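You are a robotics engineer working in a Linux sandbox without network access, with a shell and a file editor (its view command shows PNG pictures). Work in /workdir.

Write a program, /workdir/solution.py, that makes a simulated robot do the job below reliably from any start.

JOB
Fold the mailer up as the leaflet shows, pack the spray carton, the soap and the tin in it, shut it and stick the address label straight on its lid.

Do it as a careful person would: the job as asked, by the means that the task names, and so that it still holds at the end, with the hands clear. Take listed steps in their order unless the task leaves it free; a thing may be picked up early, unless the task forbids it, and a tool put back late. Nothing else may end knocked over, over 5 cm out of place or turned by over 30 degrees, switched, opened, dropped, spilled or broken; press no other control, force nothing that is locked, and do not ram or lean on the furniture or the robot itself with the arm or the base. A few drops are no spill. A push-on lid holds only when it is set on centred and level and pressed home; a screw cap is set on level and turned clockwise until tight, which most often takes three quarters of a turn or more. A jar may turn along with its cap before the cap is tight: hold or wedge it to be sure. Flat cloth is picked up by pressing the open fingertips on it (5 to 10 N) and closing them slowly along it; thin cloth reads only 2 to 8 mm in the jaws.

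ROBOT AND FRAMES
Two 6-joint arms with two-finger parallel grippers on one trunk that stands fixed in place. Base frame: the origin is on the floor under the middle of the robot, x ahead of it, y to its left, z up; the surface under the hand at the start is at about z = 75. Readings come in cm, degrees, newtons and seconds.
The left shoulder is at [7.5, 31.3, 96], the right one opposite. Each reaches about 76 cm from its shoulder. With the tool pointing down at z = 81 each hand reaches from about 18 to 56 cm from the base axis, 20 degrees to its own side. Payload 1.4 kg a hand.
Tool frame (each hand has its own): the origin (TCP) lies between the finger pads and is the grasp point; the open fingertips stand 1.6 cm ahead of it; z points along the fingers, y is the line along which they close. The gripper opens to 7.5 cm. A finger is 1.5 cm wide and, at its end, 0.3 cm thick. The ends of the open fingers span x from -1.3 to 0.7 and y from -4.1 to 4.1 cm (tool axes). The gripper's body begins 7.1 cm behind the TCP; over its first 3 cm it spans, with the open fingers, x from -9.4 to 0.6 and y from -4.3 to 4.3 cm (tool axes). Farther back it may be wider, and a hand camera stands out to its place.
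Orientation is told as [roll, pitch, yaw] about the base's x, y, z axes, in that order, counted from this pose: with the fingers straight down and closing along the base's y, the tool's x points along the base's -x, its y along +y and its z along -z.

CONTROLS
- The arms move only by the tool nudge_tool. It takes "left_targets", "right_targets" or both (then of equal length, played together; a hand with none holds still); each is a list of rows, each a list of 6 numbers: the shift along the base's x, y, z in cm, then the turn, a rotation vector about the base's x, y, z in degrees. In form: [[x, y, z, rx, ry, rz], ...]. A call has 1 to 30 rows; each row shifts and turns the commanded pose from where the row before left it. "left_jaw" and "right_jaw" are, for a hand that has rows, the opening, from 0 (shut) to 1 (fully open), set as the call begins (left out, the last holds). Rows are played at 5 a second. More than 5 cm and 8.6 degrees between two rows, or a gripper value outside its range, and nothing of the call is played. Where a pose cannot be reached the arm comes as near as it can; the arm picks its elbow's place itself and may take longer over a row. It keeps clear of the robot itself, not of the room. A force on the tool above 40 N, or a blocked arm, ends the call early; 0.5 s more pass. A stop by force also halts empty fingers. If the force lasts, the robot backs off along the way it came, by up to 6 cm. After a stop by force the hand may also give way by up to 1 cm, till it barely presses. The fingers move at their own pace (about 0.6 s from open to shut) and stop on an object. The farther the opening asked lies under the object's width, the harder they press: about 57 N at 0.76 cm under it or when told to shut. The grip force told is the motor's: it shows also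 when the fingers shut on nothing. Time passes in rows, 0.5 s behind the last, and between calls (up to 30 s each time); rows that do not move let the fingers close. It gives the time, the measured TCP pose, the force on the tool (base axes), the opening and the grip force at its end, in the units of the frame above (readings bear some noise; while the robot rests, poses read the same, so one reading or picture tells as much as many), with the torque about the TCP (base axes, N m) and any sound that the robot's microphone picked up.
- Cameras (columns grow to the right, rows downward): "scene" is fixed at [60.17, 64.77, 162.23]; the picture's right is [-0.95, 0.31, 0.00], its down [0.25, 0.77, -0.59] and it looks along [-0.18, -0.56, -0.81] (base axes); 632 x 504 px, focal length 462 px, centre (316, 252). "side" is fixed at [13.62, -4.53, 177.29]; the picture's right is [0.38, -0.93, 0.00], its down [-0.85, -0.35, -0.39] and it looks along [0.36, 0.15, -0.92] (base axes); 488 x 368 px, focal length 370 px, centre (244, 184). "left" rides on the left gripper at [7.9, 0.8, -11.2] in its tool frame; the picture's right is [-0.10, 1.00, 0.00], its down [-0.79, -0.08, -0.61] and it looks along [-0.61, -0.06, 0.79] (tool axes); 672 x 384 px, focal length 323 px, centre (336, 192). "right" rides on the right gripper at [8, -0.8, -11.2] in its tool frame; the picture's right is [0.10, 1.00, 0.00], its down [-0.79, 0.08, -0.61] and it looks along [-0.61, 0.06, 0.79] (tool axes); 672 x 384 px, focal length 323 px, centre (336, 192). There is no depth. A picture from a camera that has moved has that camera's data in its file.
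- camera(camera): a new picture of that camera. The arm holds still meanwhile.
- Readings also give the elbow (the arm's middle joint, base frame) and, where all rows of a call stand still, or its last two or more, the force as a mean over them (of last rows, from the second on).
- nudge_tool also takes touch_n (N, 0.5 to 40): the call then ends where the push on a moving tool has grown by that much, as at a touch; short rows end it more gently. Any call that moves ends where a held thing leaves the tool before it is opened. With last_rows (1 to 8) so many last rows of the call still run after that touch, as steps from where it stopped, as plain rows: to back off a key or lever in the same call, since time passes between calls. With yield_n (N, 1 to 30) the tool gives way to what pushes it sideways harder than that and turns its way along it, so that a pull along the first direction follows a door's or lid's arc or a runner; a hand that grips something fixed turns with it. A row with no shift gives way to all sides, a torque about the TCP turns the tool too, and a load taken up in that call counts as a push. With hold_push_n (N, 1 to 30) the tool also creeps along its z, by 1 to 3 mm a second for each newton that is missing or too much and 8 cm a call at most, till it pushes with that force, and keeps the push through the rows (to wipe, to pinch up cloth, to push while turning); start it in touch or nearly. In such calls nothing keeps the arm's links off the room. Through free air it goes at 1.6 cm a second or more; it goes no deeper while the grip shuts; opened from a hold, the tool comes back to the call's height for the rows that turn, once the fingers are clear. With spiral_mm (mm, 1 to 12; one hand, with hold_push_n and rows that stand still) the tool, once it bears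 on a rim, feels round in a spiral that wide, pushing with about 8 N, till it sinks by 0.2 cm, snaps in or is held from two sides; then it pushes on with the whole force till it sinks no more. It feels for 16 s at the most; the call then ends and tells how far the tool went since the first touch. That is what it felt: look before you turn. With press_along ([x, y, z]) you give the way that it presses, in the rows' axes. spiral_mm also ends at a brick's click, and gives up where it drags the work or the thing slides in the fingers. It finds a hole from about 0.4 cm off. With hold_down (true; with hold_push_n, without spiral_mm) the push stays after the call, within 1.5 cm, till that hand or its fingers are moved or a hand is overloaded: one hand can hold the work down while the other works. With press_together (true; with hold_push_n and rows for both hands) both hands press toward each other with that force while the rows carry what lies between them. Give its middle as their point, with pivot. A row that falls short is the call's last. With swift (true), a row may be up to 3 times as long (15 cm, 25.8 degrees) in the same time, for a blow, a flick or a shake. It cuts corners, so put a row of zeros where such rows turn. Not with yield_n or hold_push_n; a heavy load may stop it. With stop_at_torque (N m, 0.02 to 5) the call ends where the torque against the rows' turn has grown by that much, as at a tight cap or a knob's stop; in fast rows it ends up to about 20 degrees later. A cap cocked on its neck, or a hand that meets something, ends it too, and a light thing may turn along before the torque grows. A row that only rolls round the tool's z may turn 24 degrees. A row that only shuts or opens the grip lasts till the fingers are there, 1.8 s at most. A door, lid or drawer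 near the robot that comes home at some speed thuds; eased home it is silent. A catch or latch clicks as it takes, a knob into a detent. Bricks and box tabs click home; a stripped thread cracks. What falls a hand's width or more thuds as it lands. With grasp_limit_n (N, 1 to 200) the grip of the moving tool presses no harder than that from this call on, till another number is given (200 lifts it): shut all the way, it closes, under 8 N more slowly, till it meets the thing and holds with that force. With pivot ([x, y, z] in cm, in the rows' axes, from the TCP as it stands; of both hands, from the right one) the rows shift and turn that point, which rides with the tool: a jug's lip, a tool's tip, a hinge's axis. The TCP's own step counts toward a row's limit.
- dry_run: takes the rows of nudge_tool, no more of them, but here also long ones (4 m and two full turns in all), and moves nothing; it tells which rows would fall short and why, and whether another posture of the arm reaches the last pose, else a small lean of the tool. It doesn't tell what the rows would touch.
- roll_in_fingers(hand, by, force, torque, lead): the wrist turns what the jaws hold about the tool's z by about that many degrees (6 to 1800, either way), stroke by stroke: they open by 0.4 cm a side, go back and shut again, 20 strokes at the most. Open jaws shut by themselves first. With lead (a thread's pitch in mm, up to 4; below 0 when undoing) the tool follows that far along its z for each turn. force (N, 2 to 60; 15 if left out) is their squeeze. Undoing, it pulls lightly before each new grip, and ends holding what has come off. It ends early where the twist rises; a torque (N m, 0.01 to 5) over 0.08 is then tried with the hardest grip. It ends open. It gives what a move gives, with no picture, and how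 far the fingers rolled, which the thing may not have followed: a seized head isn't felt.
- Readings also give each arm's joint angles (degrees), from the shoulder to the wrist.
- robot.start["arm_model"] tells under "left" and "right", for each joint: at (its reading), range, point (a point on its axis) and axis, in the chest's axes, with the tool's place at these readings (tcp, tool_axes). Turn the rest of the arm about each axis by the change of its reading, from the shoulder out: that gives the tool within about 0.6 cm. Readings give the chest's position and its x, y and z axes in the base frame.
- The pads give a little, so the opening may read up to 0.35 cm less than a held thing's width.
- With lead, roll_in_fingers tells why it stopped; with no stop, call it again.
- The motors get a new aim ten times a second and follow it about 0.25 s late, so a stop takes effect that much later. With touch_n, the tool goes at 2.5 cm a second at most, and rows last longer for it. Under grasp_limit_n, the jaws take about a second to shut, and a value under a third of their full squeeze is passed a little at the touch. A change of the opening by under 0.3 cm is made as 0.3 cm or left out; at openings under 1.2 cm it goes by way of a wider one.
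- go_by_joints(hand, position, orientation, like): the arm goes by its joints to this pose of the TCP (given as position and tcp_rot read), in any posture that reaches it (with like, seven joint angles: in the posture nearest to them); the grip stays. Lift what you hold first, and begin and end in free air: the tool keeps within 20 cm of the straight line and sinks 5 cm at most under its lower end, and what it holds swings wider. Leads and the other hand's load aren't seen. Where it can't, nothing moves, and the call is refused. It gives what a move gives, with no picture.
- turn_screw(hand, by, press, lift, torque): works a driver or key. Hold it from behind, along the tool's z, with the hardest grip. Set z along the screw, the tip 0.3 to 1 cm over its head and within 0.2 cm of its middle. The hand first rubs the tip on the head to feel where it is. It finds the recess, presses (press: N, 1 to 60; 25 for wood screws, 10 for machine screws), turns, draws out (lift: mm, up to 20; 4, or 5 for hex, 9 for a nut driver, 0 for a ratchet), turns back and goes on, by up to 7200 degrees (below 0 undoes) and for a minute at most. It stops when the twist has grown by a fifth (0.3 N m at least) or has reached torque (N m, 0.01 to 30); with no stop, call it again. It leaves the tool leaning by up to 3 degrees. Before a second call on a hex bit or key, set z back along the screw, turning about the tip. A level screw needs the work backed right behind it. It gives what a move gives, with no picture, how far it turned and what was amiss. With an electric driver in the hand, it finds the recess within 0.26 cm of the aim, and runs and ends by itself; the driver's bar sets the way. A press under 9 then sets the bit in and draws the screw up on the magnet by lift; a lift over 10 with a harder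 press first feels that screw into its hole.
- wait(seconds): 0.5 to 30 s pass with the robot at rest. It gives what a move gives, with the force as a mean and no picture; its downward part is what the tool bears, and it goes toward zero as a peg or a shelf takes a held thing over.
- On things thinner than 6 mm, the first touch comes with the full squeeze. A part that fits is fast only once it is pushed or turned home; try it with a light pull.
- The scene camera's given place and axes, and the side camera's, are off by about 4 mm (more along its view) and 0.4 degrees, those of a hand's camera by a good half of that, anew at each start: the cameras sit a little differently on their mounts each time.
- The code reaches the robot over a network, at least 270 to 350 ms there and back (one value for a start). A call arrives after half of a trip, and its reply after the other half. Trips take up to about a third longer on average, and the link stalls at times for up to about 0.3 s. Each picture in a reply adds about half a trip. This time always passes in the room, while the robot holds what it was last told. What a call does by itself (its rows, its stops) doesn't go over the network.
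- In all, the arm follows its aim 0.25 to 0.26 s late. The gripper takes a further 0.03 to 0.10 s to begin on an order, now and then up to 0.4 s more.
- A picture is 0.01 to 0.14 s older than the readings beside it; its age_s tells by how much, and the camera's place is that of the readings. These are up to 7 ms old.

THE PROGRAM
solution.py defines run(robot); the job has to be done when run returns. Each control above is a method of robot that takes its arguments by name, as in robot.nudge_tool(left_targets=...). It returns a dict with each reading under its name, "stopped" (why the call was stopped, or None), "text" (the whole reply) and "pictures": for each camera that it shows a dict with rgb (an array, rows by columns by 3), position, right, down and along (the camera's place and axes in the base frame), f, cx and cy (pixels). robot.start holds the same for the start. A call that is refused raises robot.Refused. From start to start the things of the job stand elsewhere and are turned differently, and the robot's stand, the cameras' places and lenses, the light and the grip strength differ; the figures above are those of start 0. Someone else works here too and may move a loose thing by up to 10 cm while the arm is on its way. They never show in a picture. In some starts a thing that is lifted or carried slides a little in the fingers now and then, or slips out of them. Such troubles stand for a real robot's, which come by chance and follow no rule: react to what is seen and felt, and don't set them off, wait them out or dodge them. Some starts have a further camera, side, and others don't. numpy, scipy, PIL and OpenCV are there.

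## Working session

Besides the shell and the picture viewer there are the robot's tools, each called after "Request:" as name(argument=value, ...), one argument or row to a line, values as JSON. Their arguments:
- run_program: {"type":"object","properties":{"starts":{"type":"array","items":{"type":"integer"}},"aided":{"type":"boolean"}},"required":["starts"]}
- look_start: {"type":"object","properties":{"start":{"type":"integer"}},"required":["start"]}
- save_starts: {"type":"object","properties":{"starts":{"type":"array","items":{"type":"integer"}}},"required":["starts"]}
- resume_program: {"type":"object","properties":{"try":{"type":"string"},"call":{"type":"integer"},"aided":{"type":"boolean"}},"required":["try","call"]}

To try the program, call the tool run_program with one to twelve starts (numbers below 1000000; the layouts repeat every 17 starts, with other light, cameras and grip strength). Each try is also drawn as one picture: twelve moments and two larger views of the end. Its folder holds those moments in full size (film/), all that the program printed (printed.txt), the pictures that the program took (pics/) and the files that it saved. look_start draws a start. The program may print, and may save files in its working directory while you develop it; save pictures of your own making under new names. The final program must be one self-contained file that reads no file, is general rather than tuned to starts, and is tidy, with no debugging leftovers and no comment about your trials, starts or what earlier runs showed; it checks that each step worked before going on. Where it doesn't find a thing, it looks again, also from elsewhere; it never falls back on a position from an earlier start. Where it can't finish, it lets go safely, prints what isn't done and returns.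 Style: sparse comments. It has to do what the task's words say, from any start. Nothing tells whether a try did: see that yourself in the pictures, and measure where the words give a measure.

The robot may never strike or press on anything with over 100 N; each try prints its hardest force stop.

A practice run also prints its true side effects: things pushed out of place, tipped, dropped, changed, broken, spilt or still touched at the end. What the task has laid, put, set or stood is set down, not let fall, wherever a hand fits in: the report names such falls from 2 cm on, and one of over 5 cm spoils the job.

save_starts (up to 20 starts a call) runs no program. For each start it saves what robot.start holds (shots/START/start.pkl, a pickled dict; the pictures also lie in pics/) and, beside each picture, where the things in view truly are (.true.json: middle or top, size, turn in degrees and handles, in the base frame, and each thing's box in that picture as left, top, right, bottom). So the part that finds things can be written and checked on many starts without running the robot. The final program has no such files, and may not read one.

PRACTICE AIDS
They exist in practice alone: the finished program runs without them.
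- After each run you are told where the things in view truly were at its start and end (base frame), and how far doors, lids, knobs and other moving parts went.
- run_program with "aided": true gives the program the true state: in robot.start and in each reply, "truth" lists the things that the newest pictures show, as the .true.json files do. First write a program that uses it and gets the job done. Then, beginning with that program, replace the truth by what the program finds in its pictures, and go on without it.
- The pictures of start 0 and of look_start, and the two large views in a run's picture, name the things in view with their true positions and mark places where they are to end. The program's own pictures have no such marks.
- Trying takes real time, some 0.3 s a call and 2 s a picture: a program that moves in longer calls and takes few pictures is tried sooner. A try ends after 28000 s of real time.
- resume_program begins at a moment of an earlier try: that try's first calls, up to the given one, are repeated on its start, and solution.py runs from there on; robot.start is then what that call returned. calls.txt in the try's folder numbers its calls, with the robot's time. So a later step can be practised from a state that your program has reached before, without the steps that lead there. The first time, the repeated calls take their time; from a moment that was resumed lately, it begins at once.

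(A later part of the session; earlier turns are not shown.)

```bash
cd /workdir; cat dev/src/d_look.py dev/src/d_move.py
```

```text
def hand_points(p,R,gap):
    share=np.linspace(0,1,7)[:,None,None,None]
    return p+np.vstack([(part[:,None]*share+part*(1-share)).reshape(-1,3) for part in hand_parts(gap)])@R.T
def distance(points,blocks):
    """The least distance of points from blocks, each given by its axes, middle and half sizes."""
    return min([np.linalg.norm(np.maximum(np.abs((points-c)@R)-half,0),axis=-1).min() for R,c,half in blocks],default=99.)
def blocks_of(body):
    if isinstance(body,Mailer):
        return [(R,t+R@(corners.max(0)+corners.min(0))/2,np.ptp(corners,axis=0)/2+.15*Z) for corners,R,t,_ in body.faces()]
    R,c=body.axes(),body.origin(); half=vec(*body.size)/2
    if isinstance(body,Label): return [(R,c+R@vec(4.3,0,3.75),vec(6,5.9,3.8)),(R,c+7.4*Z,vec(4,3,.2))]
    return [(R,c+half[2]*Z,half)]
def reaching(side,p,yaw=0,least=5):
    """A hand pointing down at p, leaning back toward its shoulder as far as the distance asks."""
    out=vec(p[0]-6,p[1]-30*side,0); lean=np.interp(norm(out)+.5*max(p[2]-TABLE-8,0),[30,45,56,65],[least,max(least,9),27,46])
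    return spin(unit(np.cross(out,Z)),lean)@tool(yaw)

class Watcher(Rig):
    """Keeps track of the mailer and of the other things on the table."""
    def survey(s):
        """Find the flat mailer, calibrate arms and cameras on its outline, then find all else."""
        spread=dict(x=3,y=3,yaw=8); s.firm=set(); s.things={}
        for _ in range(3):
            s.frame(0,0,0)
            s.play({HAND[side]:[(vec(25,5+24*side,19),tool(-20*side))] for side in SIDES},jaw=0,step=4,turn=8)
            views=s.look(*s.fixed,*s.arms)
            mailer=fit(search(Mailer(x=38.,y=5.),views,21,54,3),views,spread,(4,3,2,1.5,1,.6,.4),True)
            x,y=np.clip(mailer['x'],32,42),np.clip(mailer['y'],-8,16)
            for u,v,z,yaw,du,out in ((31-x,None,20,0,15,0),(3,22,15,-85,0,15),(7,15,13,-35,20,25),(-2,15,13,60,10,25),(-4,10,12,0,25,10)):
                s.play({HAND[side]:[(vec(x+u,y+v*side if v else 38*side,z),tool(yaw*side,du,-out*side))] for side in SIDES},step=4,turn=8)
                views+=s.look(*s.arms)
            mailer=fit(mailer,views,spread,(2.5,2,1.5,1,.6,.4,.3),True)
            if mailer.support[1]>.85: break
            for bias in s.bias.values(): bias[:]=0
        else: raise Failed('the flat mailer was not found')
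        for arm in s.arms.values(): arm.goal=arm.fk(arm.q)[:2]
        s.adopt(mailer); s.foot=80; s.table=np.uint8(np.abs(Plan.GRID[0]-44)<29)
        for kind in GOODS+(Label,): s.find(kind,views)
        s.measure_table(Plan(views,0))
    def adopt(s,mailer): s.mailer=mailer; s.frame(mailer['x'],mailer['y'],mailer['yaw'])
    def measure_table(s,plan):
        """Mark the table's top, and find its front edge and the foot of the leaflet that stands at its back."""
        known=Plan.raster(sum(map(blocks_of,[s.mailer,*s.things.values()]),[]),1.5)
        bare=plan.seen&(known==0); warm=warmth(plan.rgb); middle=np.s_[50:100,70:210]
        wood=np.where(bare,np.sign(warm-.5*np.median(warm[middle][bare[middle]])),0)
        front=np.cumsum(wood[:70,70:210].sum(1)).argmin()
        back=int(np.median(np.cumsum(cv2.blur((wood+known)[100:145,120:170],(11,1)),0).argmax(0)))+100
        s.edge,s.foot=plan.CORNER[0]+plan.CELL*vec(front,back)
        s.table=cv2.medianBlur(np.uint8((wood>0)|(known>0)),13); s.table[:front]=s.table[back:]=0
    def sight(s,kind,views,guess=None):
        """The best match for a thing in the pictures, or None. A match near the guess counts for more."""
        on_table=cv2.dilate(s.table,np.ones((7,7),'u1'))
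        areas=[on_table]+[on_table*Plan.around(guess.origin(),radius) for radius in (13,3) if guess]
        starts=[thing for thing,likeness in Plan(views,kind.size[2]).spot(kind,areas) if likeness>.4]+[guess]*bool(guess)
        fits=[fit(thing,views,dict(x=1,y=1,yaw=10),(1,.7,.5,.3,.3)) for thing in starts]
        def merit(thing): return np.prod(thing.support)/(2 if guess and norm(thing.origin()-guess.origin())>13 else 1)
        return max([thing for thing in fits if thing.support[0]>15 and thing.support[1]>.45],key=merit,default=None)
    def find(s,kind,views,guess=None):
        """Find a thing in the pictures; failing that, look for it from elsewhere."""
        spots=[vec(x,kind.side*y,TABLE+18) for x,y in ((31,38),(42,28),(30,16),(40,44),(30,-16),(31,-38))]
        if guess: spots.insert(0,vec(max(guess['x']-7,27),guess['y'],TABLE+16))
        while not (thing:=s.sight(kind,views,guess)):
            if not spots: raise Failed(f'the {kind.name} was not found')
            p=spots.pop(0); side=1 if p[1]>0 else -1; h=HAND[side]; R=reaching(side,p,0,4); blocks=s.obstacles()
            if s.rooms(h,[(p,R)],7.5,blocks)[0]>1: s.travel(h,p,R,7.5,blocks,s.roundabout(h,p),jaw=7.5); views=s.look(h,*s.fixed)
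        s.things[kind]=thing
        return thing
    def locate(s,expected={},hands=HAND.values()):
        """Measure the mailer's place and creases, and move the frame to it.

        expected gives the creases that were just worked: an angle, or the least, likeliest and greatest.
        """
        views=s.look(*s.fixed,*hands); guess=s.mailer.posed({k:np.median(a) for k,a in expected.items()})
        spread=dict(x=1.5,y=1.5,yaw=5); spread.update({k:1 if k in s.firm else 10 if k in expected else 4 for k in guess.pose if k in CUT})
        def agreement(mailer): return sum(v.agreement(mailer) for v in views)
        def refine(mailer):
            for v in views: v.error[:]=0; v.place()
            mailer=fit(mailer,views,spread); spans={k:a for k,a in expected.items() if np.ndim(a)}
            for k,(least,likely,greatest) in spans.items():
                angles=[mailer[k],*np.arange(least,greatest+1,6.)]
                mailer=max((mailer.posed({k:a}) for a in angles),key=lambda m:agreement(m)-.03*abs(m[k]-likely))
            return fit(mailer,views,spread,(.8,.5,.3)) if spans else mailer
        mailer=refine(guess)
        if mailer.support[1]<.7: mailer=max(mailer,refine(search(guess,views,12,22.5)),key=agreement)
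        s.adopt(mailer)
        return mailer
    def park(s,*sides):
        """Lift hands clear, to where their cameras overlook the mailer."""
        ways={}
        for side in sides or SIDES:
            p=s.aim(HAND[side])[0]; spot=s.origin+vec(-6,22*side,18); spot[0]=np.clip(spot[0],25,36)
            ways[HAND[side]]=[vec(*p[:2],max(p[2],12)),(s.local(spot),s.axes.T@reaching(side,spot,-15*side))]
        s.play(ways,step=4,turn=8)
    def let_go(s):
        """Set down what is carried, open both hands and draw them back."""
        for side,h in HAND.items():
            if h==s.carrier: s.go(h,s.aim(h)[0]*[1,1,0]+.5*Z,touch_n=8); s.carrier=None
            s.go(h,s.aim(h)); s.grip(h,min(s.gap(h)+3.5,7.5)); p,R=s.aim(h)
            if abs(p[1])<20 or p[2]<12: s.go(h,p-7*R[:,2]+2*Z,step=1.5)
        s.park()
    def insist(s,step):
        """Repeat a step till it tells that it has worked."""
        for _ in range(3):
            if step(): return
            s.let_go(); s.locate()
        raise Failed(f'{step.__name__} did not work in three tries')
    def obstacles(s,*but):
        leaning=spin(Y,30); leaflet=(leaning,vec(s.foot,10,TABLE)+leaning@vec(5,0,15),vec(5,30,20))
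        shelf=(np.eye(3),vec(0,0,TABLE),vec(17,70,13)); shoulders=[(np.eye(3),vec(6,30*side,90),vec(7,7,15)) for side in SIDES]
        return [leaflet,shelf]+shoulders+[b for body in (s.mailer,*s.things.values()) if type(body) not in but for b in blocks_of(body)]
    def rooms(s,h,poses,gap,blocks):
        """How far a hand would stay from the blocks in a row of base frame poses; below zero from where it cannot follow."""
        arm=copy.copy(s.arms[h]); arm.q=arm.posture(*poses[0][:2]); rooms=np.full(len(poses),-1.)
        for k,(p,R,*_) in enumerate(poses):
            try: arm.q=arm.solve(p,R)
            except Failed: break
            rooms[k]=min(distance(hand_points(p,R,gap),blocks),1.5)
        return rooms
    def travel(s,h,p,R,gap,blocks,vias=([],),load=0,**options):
        """Go to a pose of the base frame by the first of some ways that keeps the hand and its load clear."""
        def room(way):
            poses=arm.plan([(p,R,ZERO) for p,R in way],3,15); rooms=s.rooms(h,poses,gap,blocks)
            if load: rooms=np.minimum(rooms,[distance(p+circle(load),blocks) for p,_,_ in poses])
            return rooms.min()+rooms.mean()/10
        arm=s.arms[h]; start,turned=arm.goal; middle=arm.fk((arm.q+arm.posture(p,R))/2)[1]; ways=[]
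        for via in vias:
            for style,ending in ((R,1),(middle,2),(middle,1),(tool(0,10),1),(tool(0,10),2),(turned,1)):
                ways.append([(at,turned if norm((at-start)[:2])<1 else style if len(via)-k>=ending else R) for k,at in enumerate(via)]+[(p,R)])
        best=(-9,)
        for way in ways:
            best=max(best,(room(way),way),key=lambda option:option[0])
            if best[0]>1.6: break
        return s.hover(h,*[(s.local(p),s.axes.T@R) for p,R in best[1]],**options)
    def roundabout(s,h,p):
        """Ways to a place: straight, or wide of the box."""
        side=1 if h=='left' else -1; start=s.arms[h].goal[0]; up=vec(*start[:2],max(start[2],TABLE+12.5))
        return [[up]]+[[up,s.mailer.origin()+vec(u,v*side,13)] for u,v in ((-3,24),(5,29),(-8,20),(5,36))]
# What the work sweeps through, as (least u, greatest u, greatest |v|): at the height of the goods, and of the label feeder.
FLAT_LOW,FLAT_HIGH=((-13,30,15),(-6,14,24.5),(-2,4,27),(6,11,19)),((-8,10,29),(10,18,23),(18,30,15))
ROLL_LOW,ROLL_HIGH=((-18,7,19),(-6,6,24.5),(-3,1,28.5)),((-16,4,37),(4,8,25))
WORK_X=41.5
SHUTTING=(41,1)
def overlook(p,R):
    """A place above p from which the hand's camera sees all round it."""
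    back=3*(R[:,0]-R[:,2])
    return vec(max(p[0]+back[0],min(p[0],26)),p[1]+back[1],12.5)
def zone(at,spans): return [(np.eye(3),vec(at[0]+(a+b)/2,at[1],TABLE),vec((b-a)/2,v,9)) for a,b,v in spans]

class Arranger(Watcher):
    """Slides the mailer and the goods to where both hands can work on them."""
    def choose_places(s):
        """Choose where the flaps are creased and where the side walls are rolled, with the hands clear of the feeder."""
        feeder=Plan.raster(blocks_of(s.things[Label]),1.5)
        def beside(x,spans,ys): return x,min(ys,key=lambda y:(feeder&Plan.raster(zone((x,y),spans))).sum())
        s.creasing=beside(np.clip(s.foot-30.5,33,max(35.5,s.edge+9)),FLAT_HIGH,range(3,13))
        s.rolling=beside(WORK_X,ROLL_HIGH,range(s.creasing[1],19))
        s.packing=WORK_X,min(s.rolling[1],10); s.swept=zone(s.creasing,FLAT_LOW)+zone(s.packing,ROLL_LOW+((0,12,19),))
        s.swept+=zone((WORK_X,s.creasing[1]),ROLL_LOW[:2])+zone(s.rolling,ROLL_LOW[:2])
        for t in np.linspace(0,1,6): s.swept+=blocks_of(s.dragged(t))
    def dragged(s,t):
        """The mailer part of the way to where it is creased; it keeps to the left, away from the feeder."""
        x,y=s.creasing[0]-s.mailer['x'],s.creasing[1]-s.mailer['y']
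        return s.mailer.posed(dict(x=s.mailer['x']+x*t,y=s.mailer['y']+y*(min(2*t,1) if y>0 else t),yaw=s.mailer['yaw']*(1-t)))
    def berth(s,thing,slack=0):
        """The nearest place in a straight line at which a thing is out of the way and easy to pick up."""
        others=[b for kind in GOODS if kind is not type(thing) and kind in s.things for b in blocks_of(s.things[kind])]
        feeder=Plan.raster(blocks_of(s.things[Label]),2); x,y=Plan.GRID; here=thing.origin()
        solid=Plan.raster(others)|feeder; reach=np.hypot(x-6,y-30*thing.side); edges=Plan.leeway(thing,1-s.table)
        margin=np.min([Plan.leeway(thing,solid)-3,Plan.leeway(thing,Plan.raster(s.swept))-1,edges-1,51-reach,x-29,y*thing.side-5],0)
        if margin[tuple(Plan.cell(here))]>-slack: return None
        passage=np.minimum(Plan.leeway(thing,solid|Plan.raster(blocks_of(s.mailer))),edges+1)
        cost=np.hypot(x-here[0],y-here[1])-12*np.minimum(margin,1.5); least=min(passage[tuple(Plan.cell(here))]-.4,.7)
        for k in cost.argsort(None)[:3000]:
            goal=vec(x.flat[k],y.flat[k],TABLE)
            if passage[tuple(Plan.cell(np.linspace(here,goal,40)).T)].min()>=least: return goal if norm(goal-here)>1.5 else None
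    def approach(s,kind,pose,gap):
        """Hover over a thing and measure it anew, till it is found where it was expected."""
        h=HAND[kind.side]; s.frame(0,0,0)
        for _ in range(4):
            was=s.things[kind]; p,R=pose(was); p=s.world(overlook(p,R))
            s.travel(h,p,R,gap,s.obstacles(),s.roundabout(h,p),jaw=gap,grasp_limit_n=200)
            thing=s.find(kind,s.look(h),was)
            if norm(thing.origin()-was.origin())>2: continue
            p,R=pose(thing); s.hover(h,(p+4.5*Z,R)); was,thing=thing,s.find(kind,s.look(h),thing)
            if norm(thing.origin()-was.origin())<1.5: return thing
        raise Failed(f'the {kind.name} would not stay put')
    def slide(s,kind,slack=0):
        """Slide one of the goods to its berth under the fingertips."""
        h=HAND[kind.side]
        def on_top(at,turn): return vec(*at[:2],kind.size[2]),reaching(kind.side,at,heading(at-vec(6,30*kind.side,0))+turn,4*(at[0]>27))
        def contact(thing):
            """Where to press on a thing, and the hand's turn that leaves it room."""
            at=thing.origin()+X*np.clip(24-thing['x'],0,1.2); blocks=s.obstacles(kind)
            def room(turn): p,R=on_top(at,turn); return s.rooms(h,[(s.world(p+z*Z),R) for z in (0,5,10)],2,blocks).min()-abs(turn)/200
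            return at,max((0,45,-45,75,-75),key=room)
        for _ in range(3):
            if s.berth(s.things[kind],slack) is None: break
            thing=s.approach(kind,lambda thing:on_top(*contact(thing)),2); goal=s.berth(thing,slack); slack=max(slack,.5)
            if goal is None: break
            at,turn=contact(thing); shift=goal-thing.origin(); p,R=on_top(at,turn); push=3*unit(shift)-6*Z
            s.go(h,(p+1.2*Z,R),p,(p,R,-6*Z),step=.8)
            s.go(h,*[(*on_top(at+shift*t,turn),push) for t in (.25,.5,.75,1)],step=1,turn=3,still=1)
            s.go(h,s.aim(h),s.aim(h)[0]+6*Z); s.find(kind,s.look(h),thing.posed(dict(x=goal[0],y=goal[1])))
        s.go(h,s.aim(h)[0]*[1,1,0]+max(s.aim(h)[0][2],13)*Z); s.adopt(s.mailer)
    def clear_table(s):
        s.choose_places()
        for _ in range(2):
            for kind in GOODS:
                if s.berth(s.things[kind],.5) is not None: s.slide(kind)
    def drag(s):
        """Slide the flat mailer under two fingertips."""
        def at(side,t,push=0):
            def spot(t): m=s.dragged(t); return m.origin()+m.axes()@vec(u,13*side,.3)
            return s.local(spot(t)),s.axes.T@reaching(side,spot(t),0,3),push*(.55*s.axes.T@unit(spot(t)-spot(t-.01))-Z)
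        for attempt in range(7):
            u=8.5 if s.mailer['x']-13*abs(sind(s.mailer['yaw']))<30 else 0
            s.play({HAND[side]:[(at(side,0)[0]+z*Z,at(side,0)[1]) for z in (12,6)] for side in SIDES},jaw=0,step=3.5,turn=8,free=True)
            was=s.origin; s.locate()
            if norm(s.origin-was)>1.5: continue
            if norm(s.origin[:2]-s.creasing)<1.2+.2*attempt and abs(s.mailer['yaw'])<3+.5*attempt: return s.park()
            s.play({HAND[side]:[at(side,0)[0]+1.3*Z,at(side,0),(*at(side,0)[:2],-8*Z)] for side in SIDES},step=.9)
            s.play({HAND[side]:[at(side,t,8) for t in np.linspace(0,1,9)[1:]] for side in SIDES},step=1,turn=3,still=1)
            s.play({HAND[side]:[at(side,1),at(side,1)[0]+4*Z] for side in SIDES}); s.adopt(s.dragged(1))
        raise Failed('the mailer would not slide')
```

```bash
cd /workdir; cat dev/src/e_fold.py
```

```text
def torque(angle,length):
    """What it takes to bend a fresh crease, in N cm."""
    return .03*length*min(angle,13+.43*(angle-13))

class Flap:
    """Poses for raising a flat panel with the outer finger, which pushes on its cut edge and then on its underside."""
    GAP=5
    def __init__(s,u,v,depth): s.side,s.hinge,s.depth=int(np.sign(v)),vec(u,v,.15),depth
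    def at(s,angle,radius,tilt=8,along=0,across=0,lift=0,down=0):
        out=s.side*Y; Q,T=spin(s.side*X,angle),spin(s.side*X,-tilt)
        return s.hinge+Q@(out*radius+(lift-.15)*Z)-T@out*s.GAP/2,T@tool(0,6),Q@(across*Z-along*out)-down*Z

def on_front(side,inward,v,radius=4.3,push=(0,0),out=30):
    """A pose with the jaws across the front wall while that leans out a little."""
    return vec(-5.64,side*v,.15)+spin(Y,-11)@vec(inward,0,radius),tool(-90*side,11,-out*side),vec(push[0],push[1]*side,0)
def on_back_ear(side,wall,du,down=0,back=0):
    R=tool(0,du)
    return vec(5.64,9.4*side,.15)+spin(Y,-wall)@vec(4.4,0,3.2)-R[:,2]*back,R,-down*Z
def on_back_ears(*way): return {h:[on_back_ear(side,*point) for point in way] for side,h in HAND.items()}
def on_inner_wall(outer,top,inner,along):
    """The v and z of a point on the outer face of the inner side wall."""
    def way(angle): return vec(cosd(angle),sind(angle))
    return vec(9.83,.15)+6.9*way(outer)+.68*way(outer+top)+along*way(outer+top+inner)+.2*way(outer+top+inner-90)
def astride(side,z,down=0,out=0): return vec(3,9.5*side,z),tool(0,45),vec(0,out*side,-down)

class Folder(Arranger):
    """Makes the open box out of the flat mailer."""
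    def pick_edge(s,flap):
        """Catch a flat panel's cut edge on a fingertip, by friction."""
        h,r=HAND[flap.side],flap.depth
        for _ in range(4):
            s.hover(h,flap.at(0,r+1.1,lift=8),jaw=flap.GAP); s.locate(hands=[h])
            s.hover(h,flap.at(0,r+1.1,lift=3),flap.at(0,r+1.1,lift=1.2))
            s.go(h,flap.at(0,r+1.1,down=4),flap.at(0,r-.2,along=3.5,down=4),flap.at(0,r,along=8.5,down=4),step=.5,still=1)
            s.go(h,flap.at(0,r,along=8.5,down=2),flap.at(0,r,along=8.5),flap.at(8,r,along=8.5,across=1),step=.2)
            if s.lag(h)[1]*flap.side>-2.2: return
            s.go(h,flap.at(0,r,lift=2.5))
    def raise_flaps(s,side):
        """Bend up the end of a side panel, so that a finger fits under it later, and fold the back ear."""
        h,other=HAND[side],HAND[-side]; inner,top,ear=('inner',side),('top',side),('back ear',side)
        def raised(): return s.mailer[inner]+s.mailer[top]>12
        for _ in range(4):
            if raised() and s.mailer[ear]>72: return
            s.press(other,vec(7,-3.5*side,.3),tool(0,20,30*side),20)
            if not raised():
                flap=Flap(1,17.1*side,6.9); r=flap.depth; s.pick_edge(flap)
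                s.go(h,*[flap.at(a,r,along=9,across=1.5) for a in (20,30,40,50,58)],step=.8)
                p,R,force=flap.at(62,r,along=9,across=1.5); s.go(h,(p-s.lag(h)*[0,1,1],R,force),step=.8)
                s.go(h,flap.at(45,r,along=2),flap.at(30,r+1),flap.at(35,r+3),step=1.5)
                s.mailer.pose.update({inner:20,top:5})
            if s.mailer[ear]<=72:
                flap=Flap(8.5,9.48*side,5.12); r=flap.depth
                if s.mailer[ear]<9:
                    s.pick_edge(flap); s.go(h,*[flap.at(a,r,along=9,across=1.5) for a in (18,28,38)],step=.6)
                    s.go(h,flap.at(25,r,along=3),flap.at(15,r+1),step=1)
                else: s.hover(h,flap.at(0,r+1.5,15,lift=9),flap.at(15,r+1),jaw=flap.GAP)
                s.go(h,flap.at(3,r+1.3,28),flap.at(0,r+.8,30,down=1),step=1)
                s.go(h,flap.at(0,r-.6,30,2,down=1),flap.at(15,r-1,30,2,1),*[flap.at(a,3.8,30,1,torque(a,6.3)/3.8) for a in (30,45,65)],step=.7)
                over=[flap.at(a,3.8,np.interp(a,[90,150],[28,18]),0,torque(a,6.3)/3.8,-.15) for a in np.linspace(80,172,8)]
                s.go(h,*over,flap.at(176,3.8,18,0,12,-.15),step=1.2,still=3)
                s.go(h,*[flap.at(a,r,20) for a,r in ((172,3.8),(150,3.8),(120,4),(90,4.5),(80,8))],step=1.5)
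            s.withdraw(other); s.park(); s.locate({inner:(0,20,36),ear:(0,90,102)})
        raise Failed('the flaps did not stay up')
    def crease_front(s):
        """Tip the mailer by a back ear, take the front wall from below, stand it up and crease it."""
        h,other,v='right','left',-5.5
        def finger(p,du,out,gap,force=ZERO):
            R=tool(90,du,out); return vec(*p)-R[:,1]*gap/2,R,force
        def wall(angle,radius,out,du,share,along=0):
            Q=spin(Y,angle); return finger(vec(-5.64,v,.15)+Q@vec(-radius,0,-.2),du,out,5,Q@vec(along*share,0,share*torque(angle,19)/radius))
        def tipped(angle): return on_back_ear(1,back-angle,26-angle)
        back=s.take_back_ears(26,1); s.go(other,*[tipped(a) for a in (7,14,21)],step=1,turn=3,still=1)
        s.hover(h,finger((-12.9,v,13),5,15,7.5),finger((-12.9,v,8),15,15,7.5),jaw=7.5)
        s.go(h,finger((-12.8,v,4.7),20,15,7.5),finger((-10.9,v,3.8),20,15,7.5),step=1)
        s.play({h:[s.aim(h)],other:[tipped(21),tipped(11)]},jaw={h:0},step=.5,turn=2,grasp_limit_n=30)
        if not s.pinch(h,30): return False
        s.grip(other,3); s.withdraw(other,6)
        s.go(h,finger((-5.64,v,5.6),0,25,0),step=1,turn=4); s.go(h,finger((-5.64,v,3.2),0,25,0),step=1)
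        s.locate({'front':88}); s.press(other,vec(1.5,5,.3),tool(-90,0,-30),18); s.locate()
        s.go(h,wall(85,3.6,28,3,.3),wall(80,5.9,30,12,.6,-3),jaw=5,brace=other,step=1)
        s.go(h,*[wall(a,5.7,30,10,1.1) for a in (90,105,118,127)],brace=other,step=1); s.wait(20)
        s.go(h,*[wall(a,5.7,30,10,share) for a,share in ((115,.7),(100,.3),(80,0))],on_front(-1,0,4.5),brace=other,step=1.5)
        return True
    def fold_front_ear(s,side):
        """Sweep a front ear round and pinch it flat on the wall, which the other hand holds."""
        h,other=HAND[side],HAND[-side]
        def finger(inward,v,gap=5.4,radius=4.3,push=(0,0)): return on_front(side,inward-gap/2,v,radius,push,34)
        s.hover(h,finger(-2.2,16,radius=11),jaw=5.4); s.locate({'front':79}); s.hover(h,finger(-2.2,13.5))
        s.go(h,*[finger(n,v,push=F) for n,v,F in ((0,13.5,(.5,0)),(2,13.1,(1.5,-.5)),(3.3,11.9,(1.5,-1)),(3.4,10.2,(.5,-2)))],step=1,brace=other)
        s.go(h,finger(3.3,9.8,4.2,push=(0,-2)),finger(3.3,7.8,4.2,push=(0,-3)),jaw=4.2,step=.7,brace=other,grasp_limit_n=200)
        s.go(h,finger(.1,7,0),jaw=0,step=.3,brace=other,grasp_limit_n=30)
        if not s.pinch(h,30): return False
        s.bear_down(h,10); s.mailer.pose['front ear',side]=168; s.leave_front(-side)
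        return True
    def leave_front(s,side):
        h=HAND[side]; v=abs(s.aim(h)[0][1])
        s.go(h,on_front(side,0,v),on_front(side,1,v),jaw=4.2,step=.4,grasp_limit_n=200)
        s.go(h,on_front(side,1,v+1,8.5),on_front(side,1,v+3,12))
    def fold_front(s):
        """Crease the front wall and fold both its ears, each hand holding the wall for the other."""
        s.locate({'front':(0,s.mailer['front'],90),**{('front ear',side):(0,s.mailer['front ear',side],115) for side in SIDES}})
        if s.mailer['front']>50: s.hover('right',on_front(-1,0,7,12),on_front(-1,-.4,4.5),jaw=5)
        elif not s.crease_front(): return False
        if not s.pinch('right',40): return False
        if s.aim('left')[0][2]<2: s.withdraw('left',10)
        s.go('right',s.aim('right')); s.bear_down('right',10)
        if not (s.fold_front_ear(1) and s.fold_front_ear(-1)): return False
        s.locate({('front ear',1):103}); s.press('left',vec(1,5,.3),tool(-90,0,-30),18); s.leave_front(-1); s.withdraw('left',10); s.park()
        mailer=s.locate({'front':(30,68,90),**{('front ear',side):(0,103,115) for side in SIDES}})
        return mailer['front']>50 and min(mailer['front ear',side] for side in SIDES)>78
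    def take_back_ears(s,du,*sides):
        """Pinch back ears, and tell the angle of the back wall."""
        def above(wall,du,back): return {HAND[side]:[on_back_ear(side,wall,du,0,back)] for side in sides}
        for _ in range(4):
            s.play(above(s.mailer['back'],du+10,8),jaw=4,step=3.5,turn=8,free=True); was=s.origin
            wall=s.locate(hands=[HAND[side] for side in sides])['back']
            if norm(s.origin-was)>2: continue
            s.play(above(wall,du+2,3),free=True); s.play(above(wall,du,0),step=1.5,free=True)
            if all([s.pinch(HAND[side]) for side in sides]): return wall
            s.play(above(wall,du,0),jaw=4,still=3)
        raise Failed('the back ears could not be taken')
    def leave_back_ear(s,side):
        h=HAND[side]; s.go(h,s.aim(h),step=.7); s.grip(h,3.5); p,R=s.aim(h)
        s.go(h,p+vec(-2,0,5),(p+vec(-2,7*side,9),tool(0,20,-20*side)))
    def raise_back(s,goal,end):
        """Turn the back wall up by both its ears, stroke by stroke, and slide the mailer to a place meanwhile."""
        def stroke(last):
            s.play(on_back_ears(*[(a,du+a-wall,max(a-68,0)*.33) for a in np.linspace(wall,last,6)]),turn=5,still=1)
            return last,du+last-wall
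        du=np.clip(s.mailer['back']-25,17,28); wall=s.take_back_ears(du,*SIDES)
        while wall<58 or du>wall-36:
            wall=stroke(max(wall,min(wall+39,62)))[0]; du=max(17,wall-38)
            for side,h in HAND.items():
                s.grip(h,2); s.go(h,on_back_ear(side,wall,du),turn=8,still=1); s.grip(h,0)
        wall,du=stroke(max(wall,72)); s.carry(goal,*SIDES); stroke(end); s.mailer.pose['back']=91
    def crease_back(s):
        s.raise_back((WORK_X,s.creasing[1]),96); s.wait(12)
        s.play(on_back_ears((85,47,4),(70,32,1),(58,22)),turn=5)
        s.play(on_back_ears((58,22)),jaw=3.5,still=2); s.play(on_back_ears((58,26,0,7))); s.park()
        return s.locate({'back':(0,52,90)})['back']>33
    def lay_bar(s):
        """Stand the back wall up, lay the left hand's open fingers on the left ears and draw the front wall up by closing them."""
        h,other='left','right'; R=tool(90,0,-45)
        def at(u,z,force=ZERO): return vec(u,4,z-.45),R,force
        def front_finger(): return s.tip(h)[0]-s.gap(h)/2
        s.raise_back(s.rolling,92); s.go(other,s.aim(other)); s.grip(other,2)
        s.go(other,(s.aim(other)[0]+vec(1,0,.9),tool(0,48)),still=1); s.grip(other,0); s.bear_down(other,14); s.leave_back_ear(1)
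        s.go(h,(vec(-7,15,15),tool(0,20,-30)),jaw=7.5,step=3,turn=8); front=s.locate({'back':90})['front']
        corner,_,z=vec(-5.64,0,.15)+spin(Y,front)@vec(-6.56,0,2.6); gap=min(2.3-corner,7.5); u=corner+.5+gap/2
        s.hover(h,(vec(-5,10,14),tool(70,10,-35)),at(u,11),at(u,z+1.2),jaw=gap)
        s.go(h,at(u,z+.1),at(u,z-.2,vec(1,0,-7)),step=.4,still=1)
        travel=.117*max(88.5-front,1); goal=front_finger()+travel; push=1
        while goal-front_finger()>.2 and gap>4:
            stride=np.clip(goal-front_finger(),.35,.8); t=np.clip(1-(goal-front_finger()-stride)/travel,0,1)
            gap-=stride; u+=stride/2; push=np.clip(push-3*s.lag(h)[0],-2,4)
            s.go(h,at(u,z+(6.7-z)*t,vec(push,0,-10-5*t)),jaw=gap,step=.4,still=1)
        s.go(h,at(u,6.7,vec(push-1,0,-18))); s.leave_back_ear(-1)
    def lift_bar(s):
        p=s.aim('left')[0]
        s.go('left',p,p+vec(-.3,0,1.5),p+vec(-4,0,4),(vec(-6,10,14),tool(70,10,-35)),(vec(-7,15,15),tool(0,20,-30)),step=3,turn=8)
    def bar_walls(s):
        """Hold front and back wall nearly upright with the left hand alone."""
        s.lay_bar()
        if s.ease_walls(): return True
        s.lift_bar(); s.park(); s.wait(5); s.locate({'front':(36,68,90),'back':(24,46,90)})
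        return False
    def ease_walls(s):
        """Spread and shift the fingers till both walls lean out a little, so that the side wall's top fits between them."""
        h='left'; p,R=s.arms[h].goal; gap,push=s.gap(h),(s.axes.T@s.arms[h].force)[0]
        def hold(**options): s.go(h,(s.local(p),s.axes.T@R,vec(push,0,-18)),**options)
        for _ in range(7):
            mailer=s.locate({'front':(66,87,90),'back':(42,87,90)}); front,back=mailer['front'],mailer['back']
            if min(front,back)<70: break
            if max(abs(front-87.3),abs(back-86.7))<2.4: return True
            if abs(front+back-174)>2.8:
                gap=np.clip(gap+(front+back-174)/8.2,3.6,7.2); hold(jaw=gap,still=2,grasp_limit_n=200); continue
            way=np.sign(back-front); goal=s.tip(h)[0]-.04*push+.045*(back-front)
            while (goal-s.tip(h)[0]+.04*push)*way>0 and push*way<10:
                push+=.7*way; hold(still=1)
            push-=2*way; hold()
        return 83.5<min(front,back) and max(front,back)<91
    def unbar(s):
        s.lift_bar(); s.locate(); s.go('right',astride(-1,s.tip('right')[2],2)); s.carry(s.packing,-1); s.bear_down('right',8); s.locate()
    def roll_wall(s,side):
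        """Lift a side panel, roll it over the ears and pinch it down till its tabs click into the base."""
        h=HAND[side]
        def finger(at,out,gap=0,push=(0,0),u=-.5,du=25):
            R=tool(0,du,-out*side); return vec(u,at[0]*side,at[1])+R[:,1]*side*gap/2,R,vec(0,push[0]*side,push[1])
        def under(angles,out,depth): return finger(on_inner_wall(*angles,6.6)+vec(.5,0)-depth*vec(sind(out-16),cosd(out-16)),out)
        s.hover(h,finger((26,9),30),finger((26,1.2),38),jaw=0)
        for angle in (32,38,44):
            s.go(h,finger((23.3,.7),38),under((0,8,angle),38,2.2),step=.8,still=1); s.go(h,under((3,11,42),38,4.8),step=1.2,still=1)
            if s.lag(h)[1]*side<2.2: break
            s.go(h,finger((26,1),38))
        else: raise Failed('the side panel could not be lifted')
        s.go(h,under((26,10,34),34,4.8),finger(on_inner_wall(45,10,33,2.2),27),finger(on_inner_wall(62,10,33,2.5),20),step=1.2)
        s.go(h,finger(on_inner_wall(74,11,36,2.9),20,7.5),jaw=7.5,step=.6,grasp_limit_n=200)
        s.go(h,finger((7.2,9.6),18,7.5,(-1,-1)),finger((5.8,8.5),17,7.5,(-1,-2)),finger((4.8,7.1),15,7.5,(0,-2)),step=1)
        s.go(h,finger((4.6,5.5),8,5.8,(0,-2)),jaw=5.8,step=.5); s.go(h,finger((5.4,4.3),3,4.6,(0,-2)),jaw=4.6,step=.5)
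        s.go(h,finger((6.3,3.6),0,3.8,(0,-1),3,45),jaw=3.8,step=.8,turn=5)
        s.go(h,astride(side,3.2),jaw=0,step=.3,grasp_limit_n=7,still=3); s.grip(h,0,7)
    def seat_wall(s,side):
        """Squeeze the wall to draw its tabs over their slots, slacken the grip and push till they click."""
        h=HAND[side]; arm=s.arms[h]; s.heard=''
        for _ in range(9):
            s.go(h,astride(side,3.2))
            if s.grip(h,0)>1: s.grip(h,2.4); s.go(h,astride(side,2.8)); s.grip(h,0)
            s.go(h,astride(side,3.2,0,3),jaw=0,grasp_limit_n=3,still=4)
            arm.contact=vec(.5,0,-8.7); s.go(h,astride(side,2,5,3),astride(side,2,19,3),step=.4,still=3)
            clicked='click' in s.heard
            if clicked: s.grip(h,1.3); s.go(h,astride(side,2,21),jaw=1.3,still=1)
            else: s.go(h,astride(side,2,5)); s.grip(h,2.4); s.go(h,astride(side,2,10,-2),astride(side,2,19,-3),step=.4,still=2)
            s.go(h,astride(side,2.2,8),jaw=2.4); arm.contact=ZERO
            if clicked: break
        s.grip(h,0,30)
        if 'click' not in s.heard: raise Failed('the tabs did not click home')
        creases={(name,side):90 for name in ('outer','top','inner','front ear','back ear')}
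        s.mailer.pose.update(creases,front=87,back=87); s.firm|={*creases,'front','back'}
    def carry(s,goal,*sides):
        """Slide the mailer to a place with the hands that hold it."""
        shift,turn=s.local(vec(*goal,TABLE)),-s.mailer['yaw']; ways={}
        for h in map(HAND.get,sides):
            (p,R),force=s.aim(h),s.axes.T@s.arms[h].force; push=-.5*force[2]*unit(rz(turn)@p+shift-p)
            ways[h]=[(rz(turn*t)@p+shift*t,rz(turn*t)@R,force+push) for t in np.linspace(0,1,5)]
            ways[h]+=[ways[h][-1]]*2+[(*ways[h][-1][:2],force)]
        s.play(ways,step=.8,turn=3,still=1); s.adopt(s.mailer.posed(dict(x=goal[0],y=goal[1],yaw=0)))
    def leave_walls(s,goal=None):
        s.play({h:[(s.tip(h),tool(0,45),-2*Z)] for h in s.arms}); s.carry(goal or s.packing,*SIDES); s.play({h:[s.aim(h)] for h in s.arms},jaw=2.6,still=2,grasp_limit_n=200)
        s.play({h:[s.aim(h)[0]+vec(-2,0,3),(s.aim(h)[0]+vec(-4,0,8),tool(0,35)),(vec(-5,14*side,13),tool(0,20))] for side,h in HAND.items()})
        s.park(); s.locate()
    def place_box(s,goal):
        """Take the open box by its side walls and slide it to a place, unless it stands there."""
        for _ in range(3):
            if norm(s.origin[:2]-goal)<1.5 and abs(s.mailer['yaw'])<4: return
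            s.play({h:[(vec(-4,12*side,12),tool(0,30))] for side,h in HAND.items()},jaw=4.5,step=3.5,turn=8,free=True); s.locate()
            s.play({h:[(vec(-1.5,9.5*side,9),tool(0,45)),vec(1,9.5*side,4.5)] for side,h in HAND.items()},step=1.5,free=True)
            for h in s.arms: s.grip(h,0,25)
            s.leave_walls(goal)
        raise Failed('the box would not slide')
```

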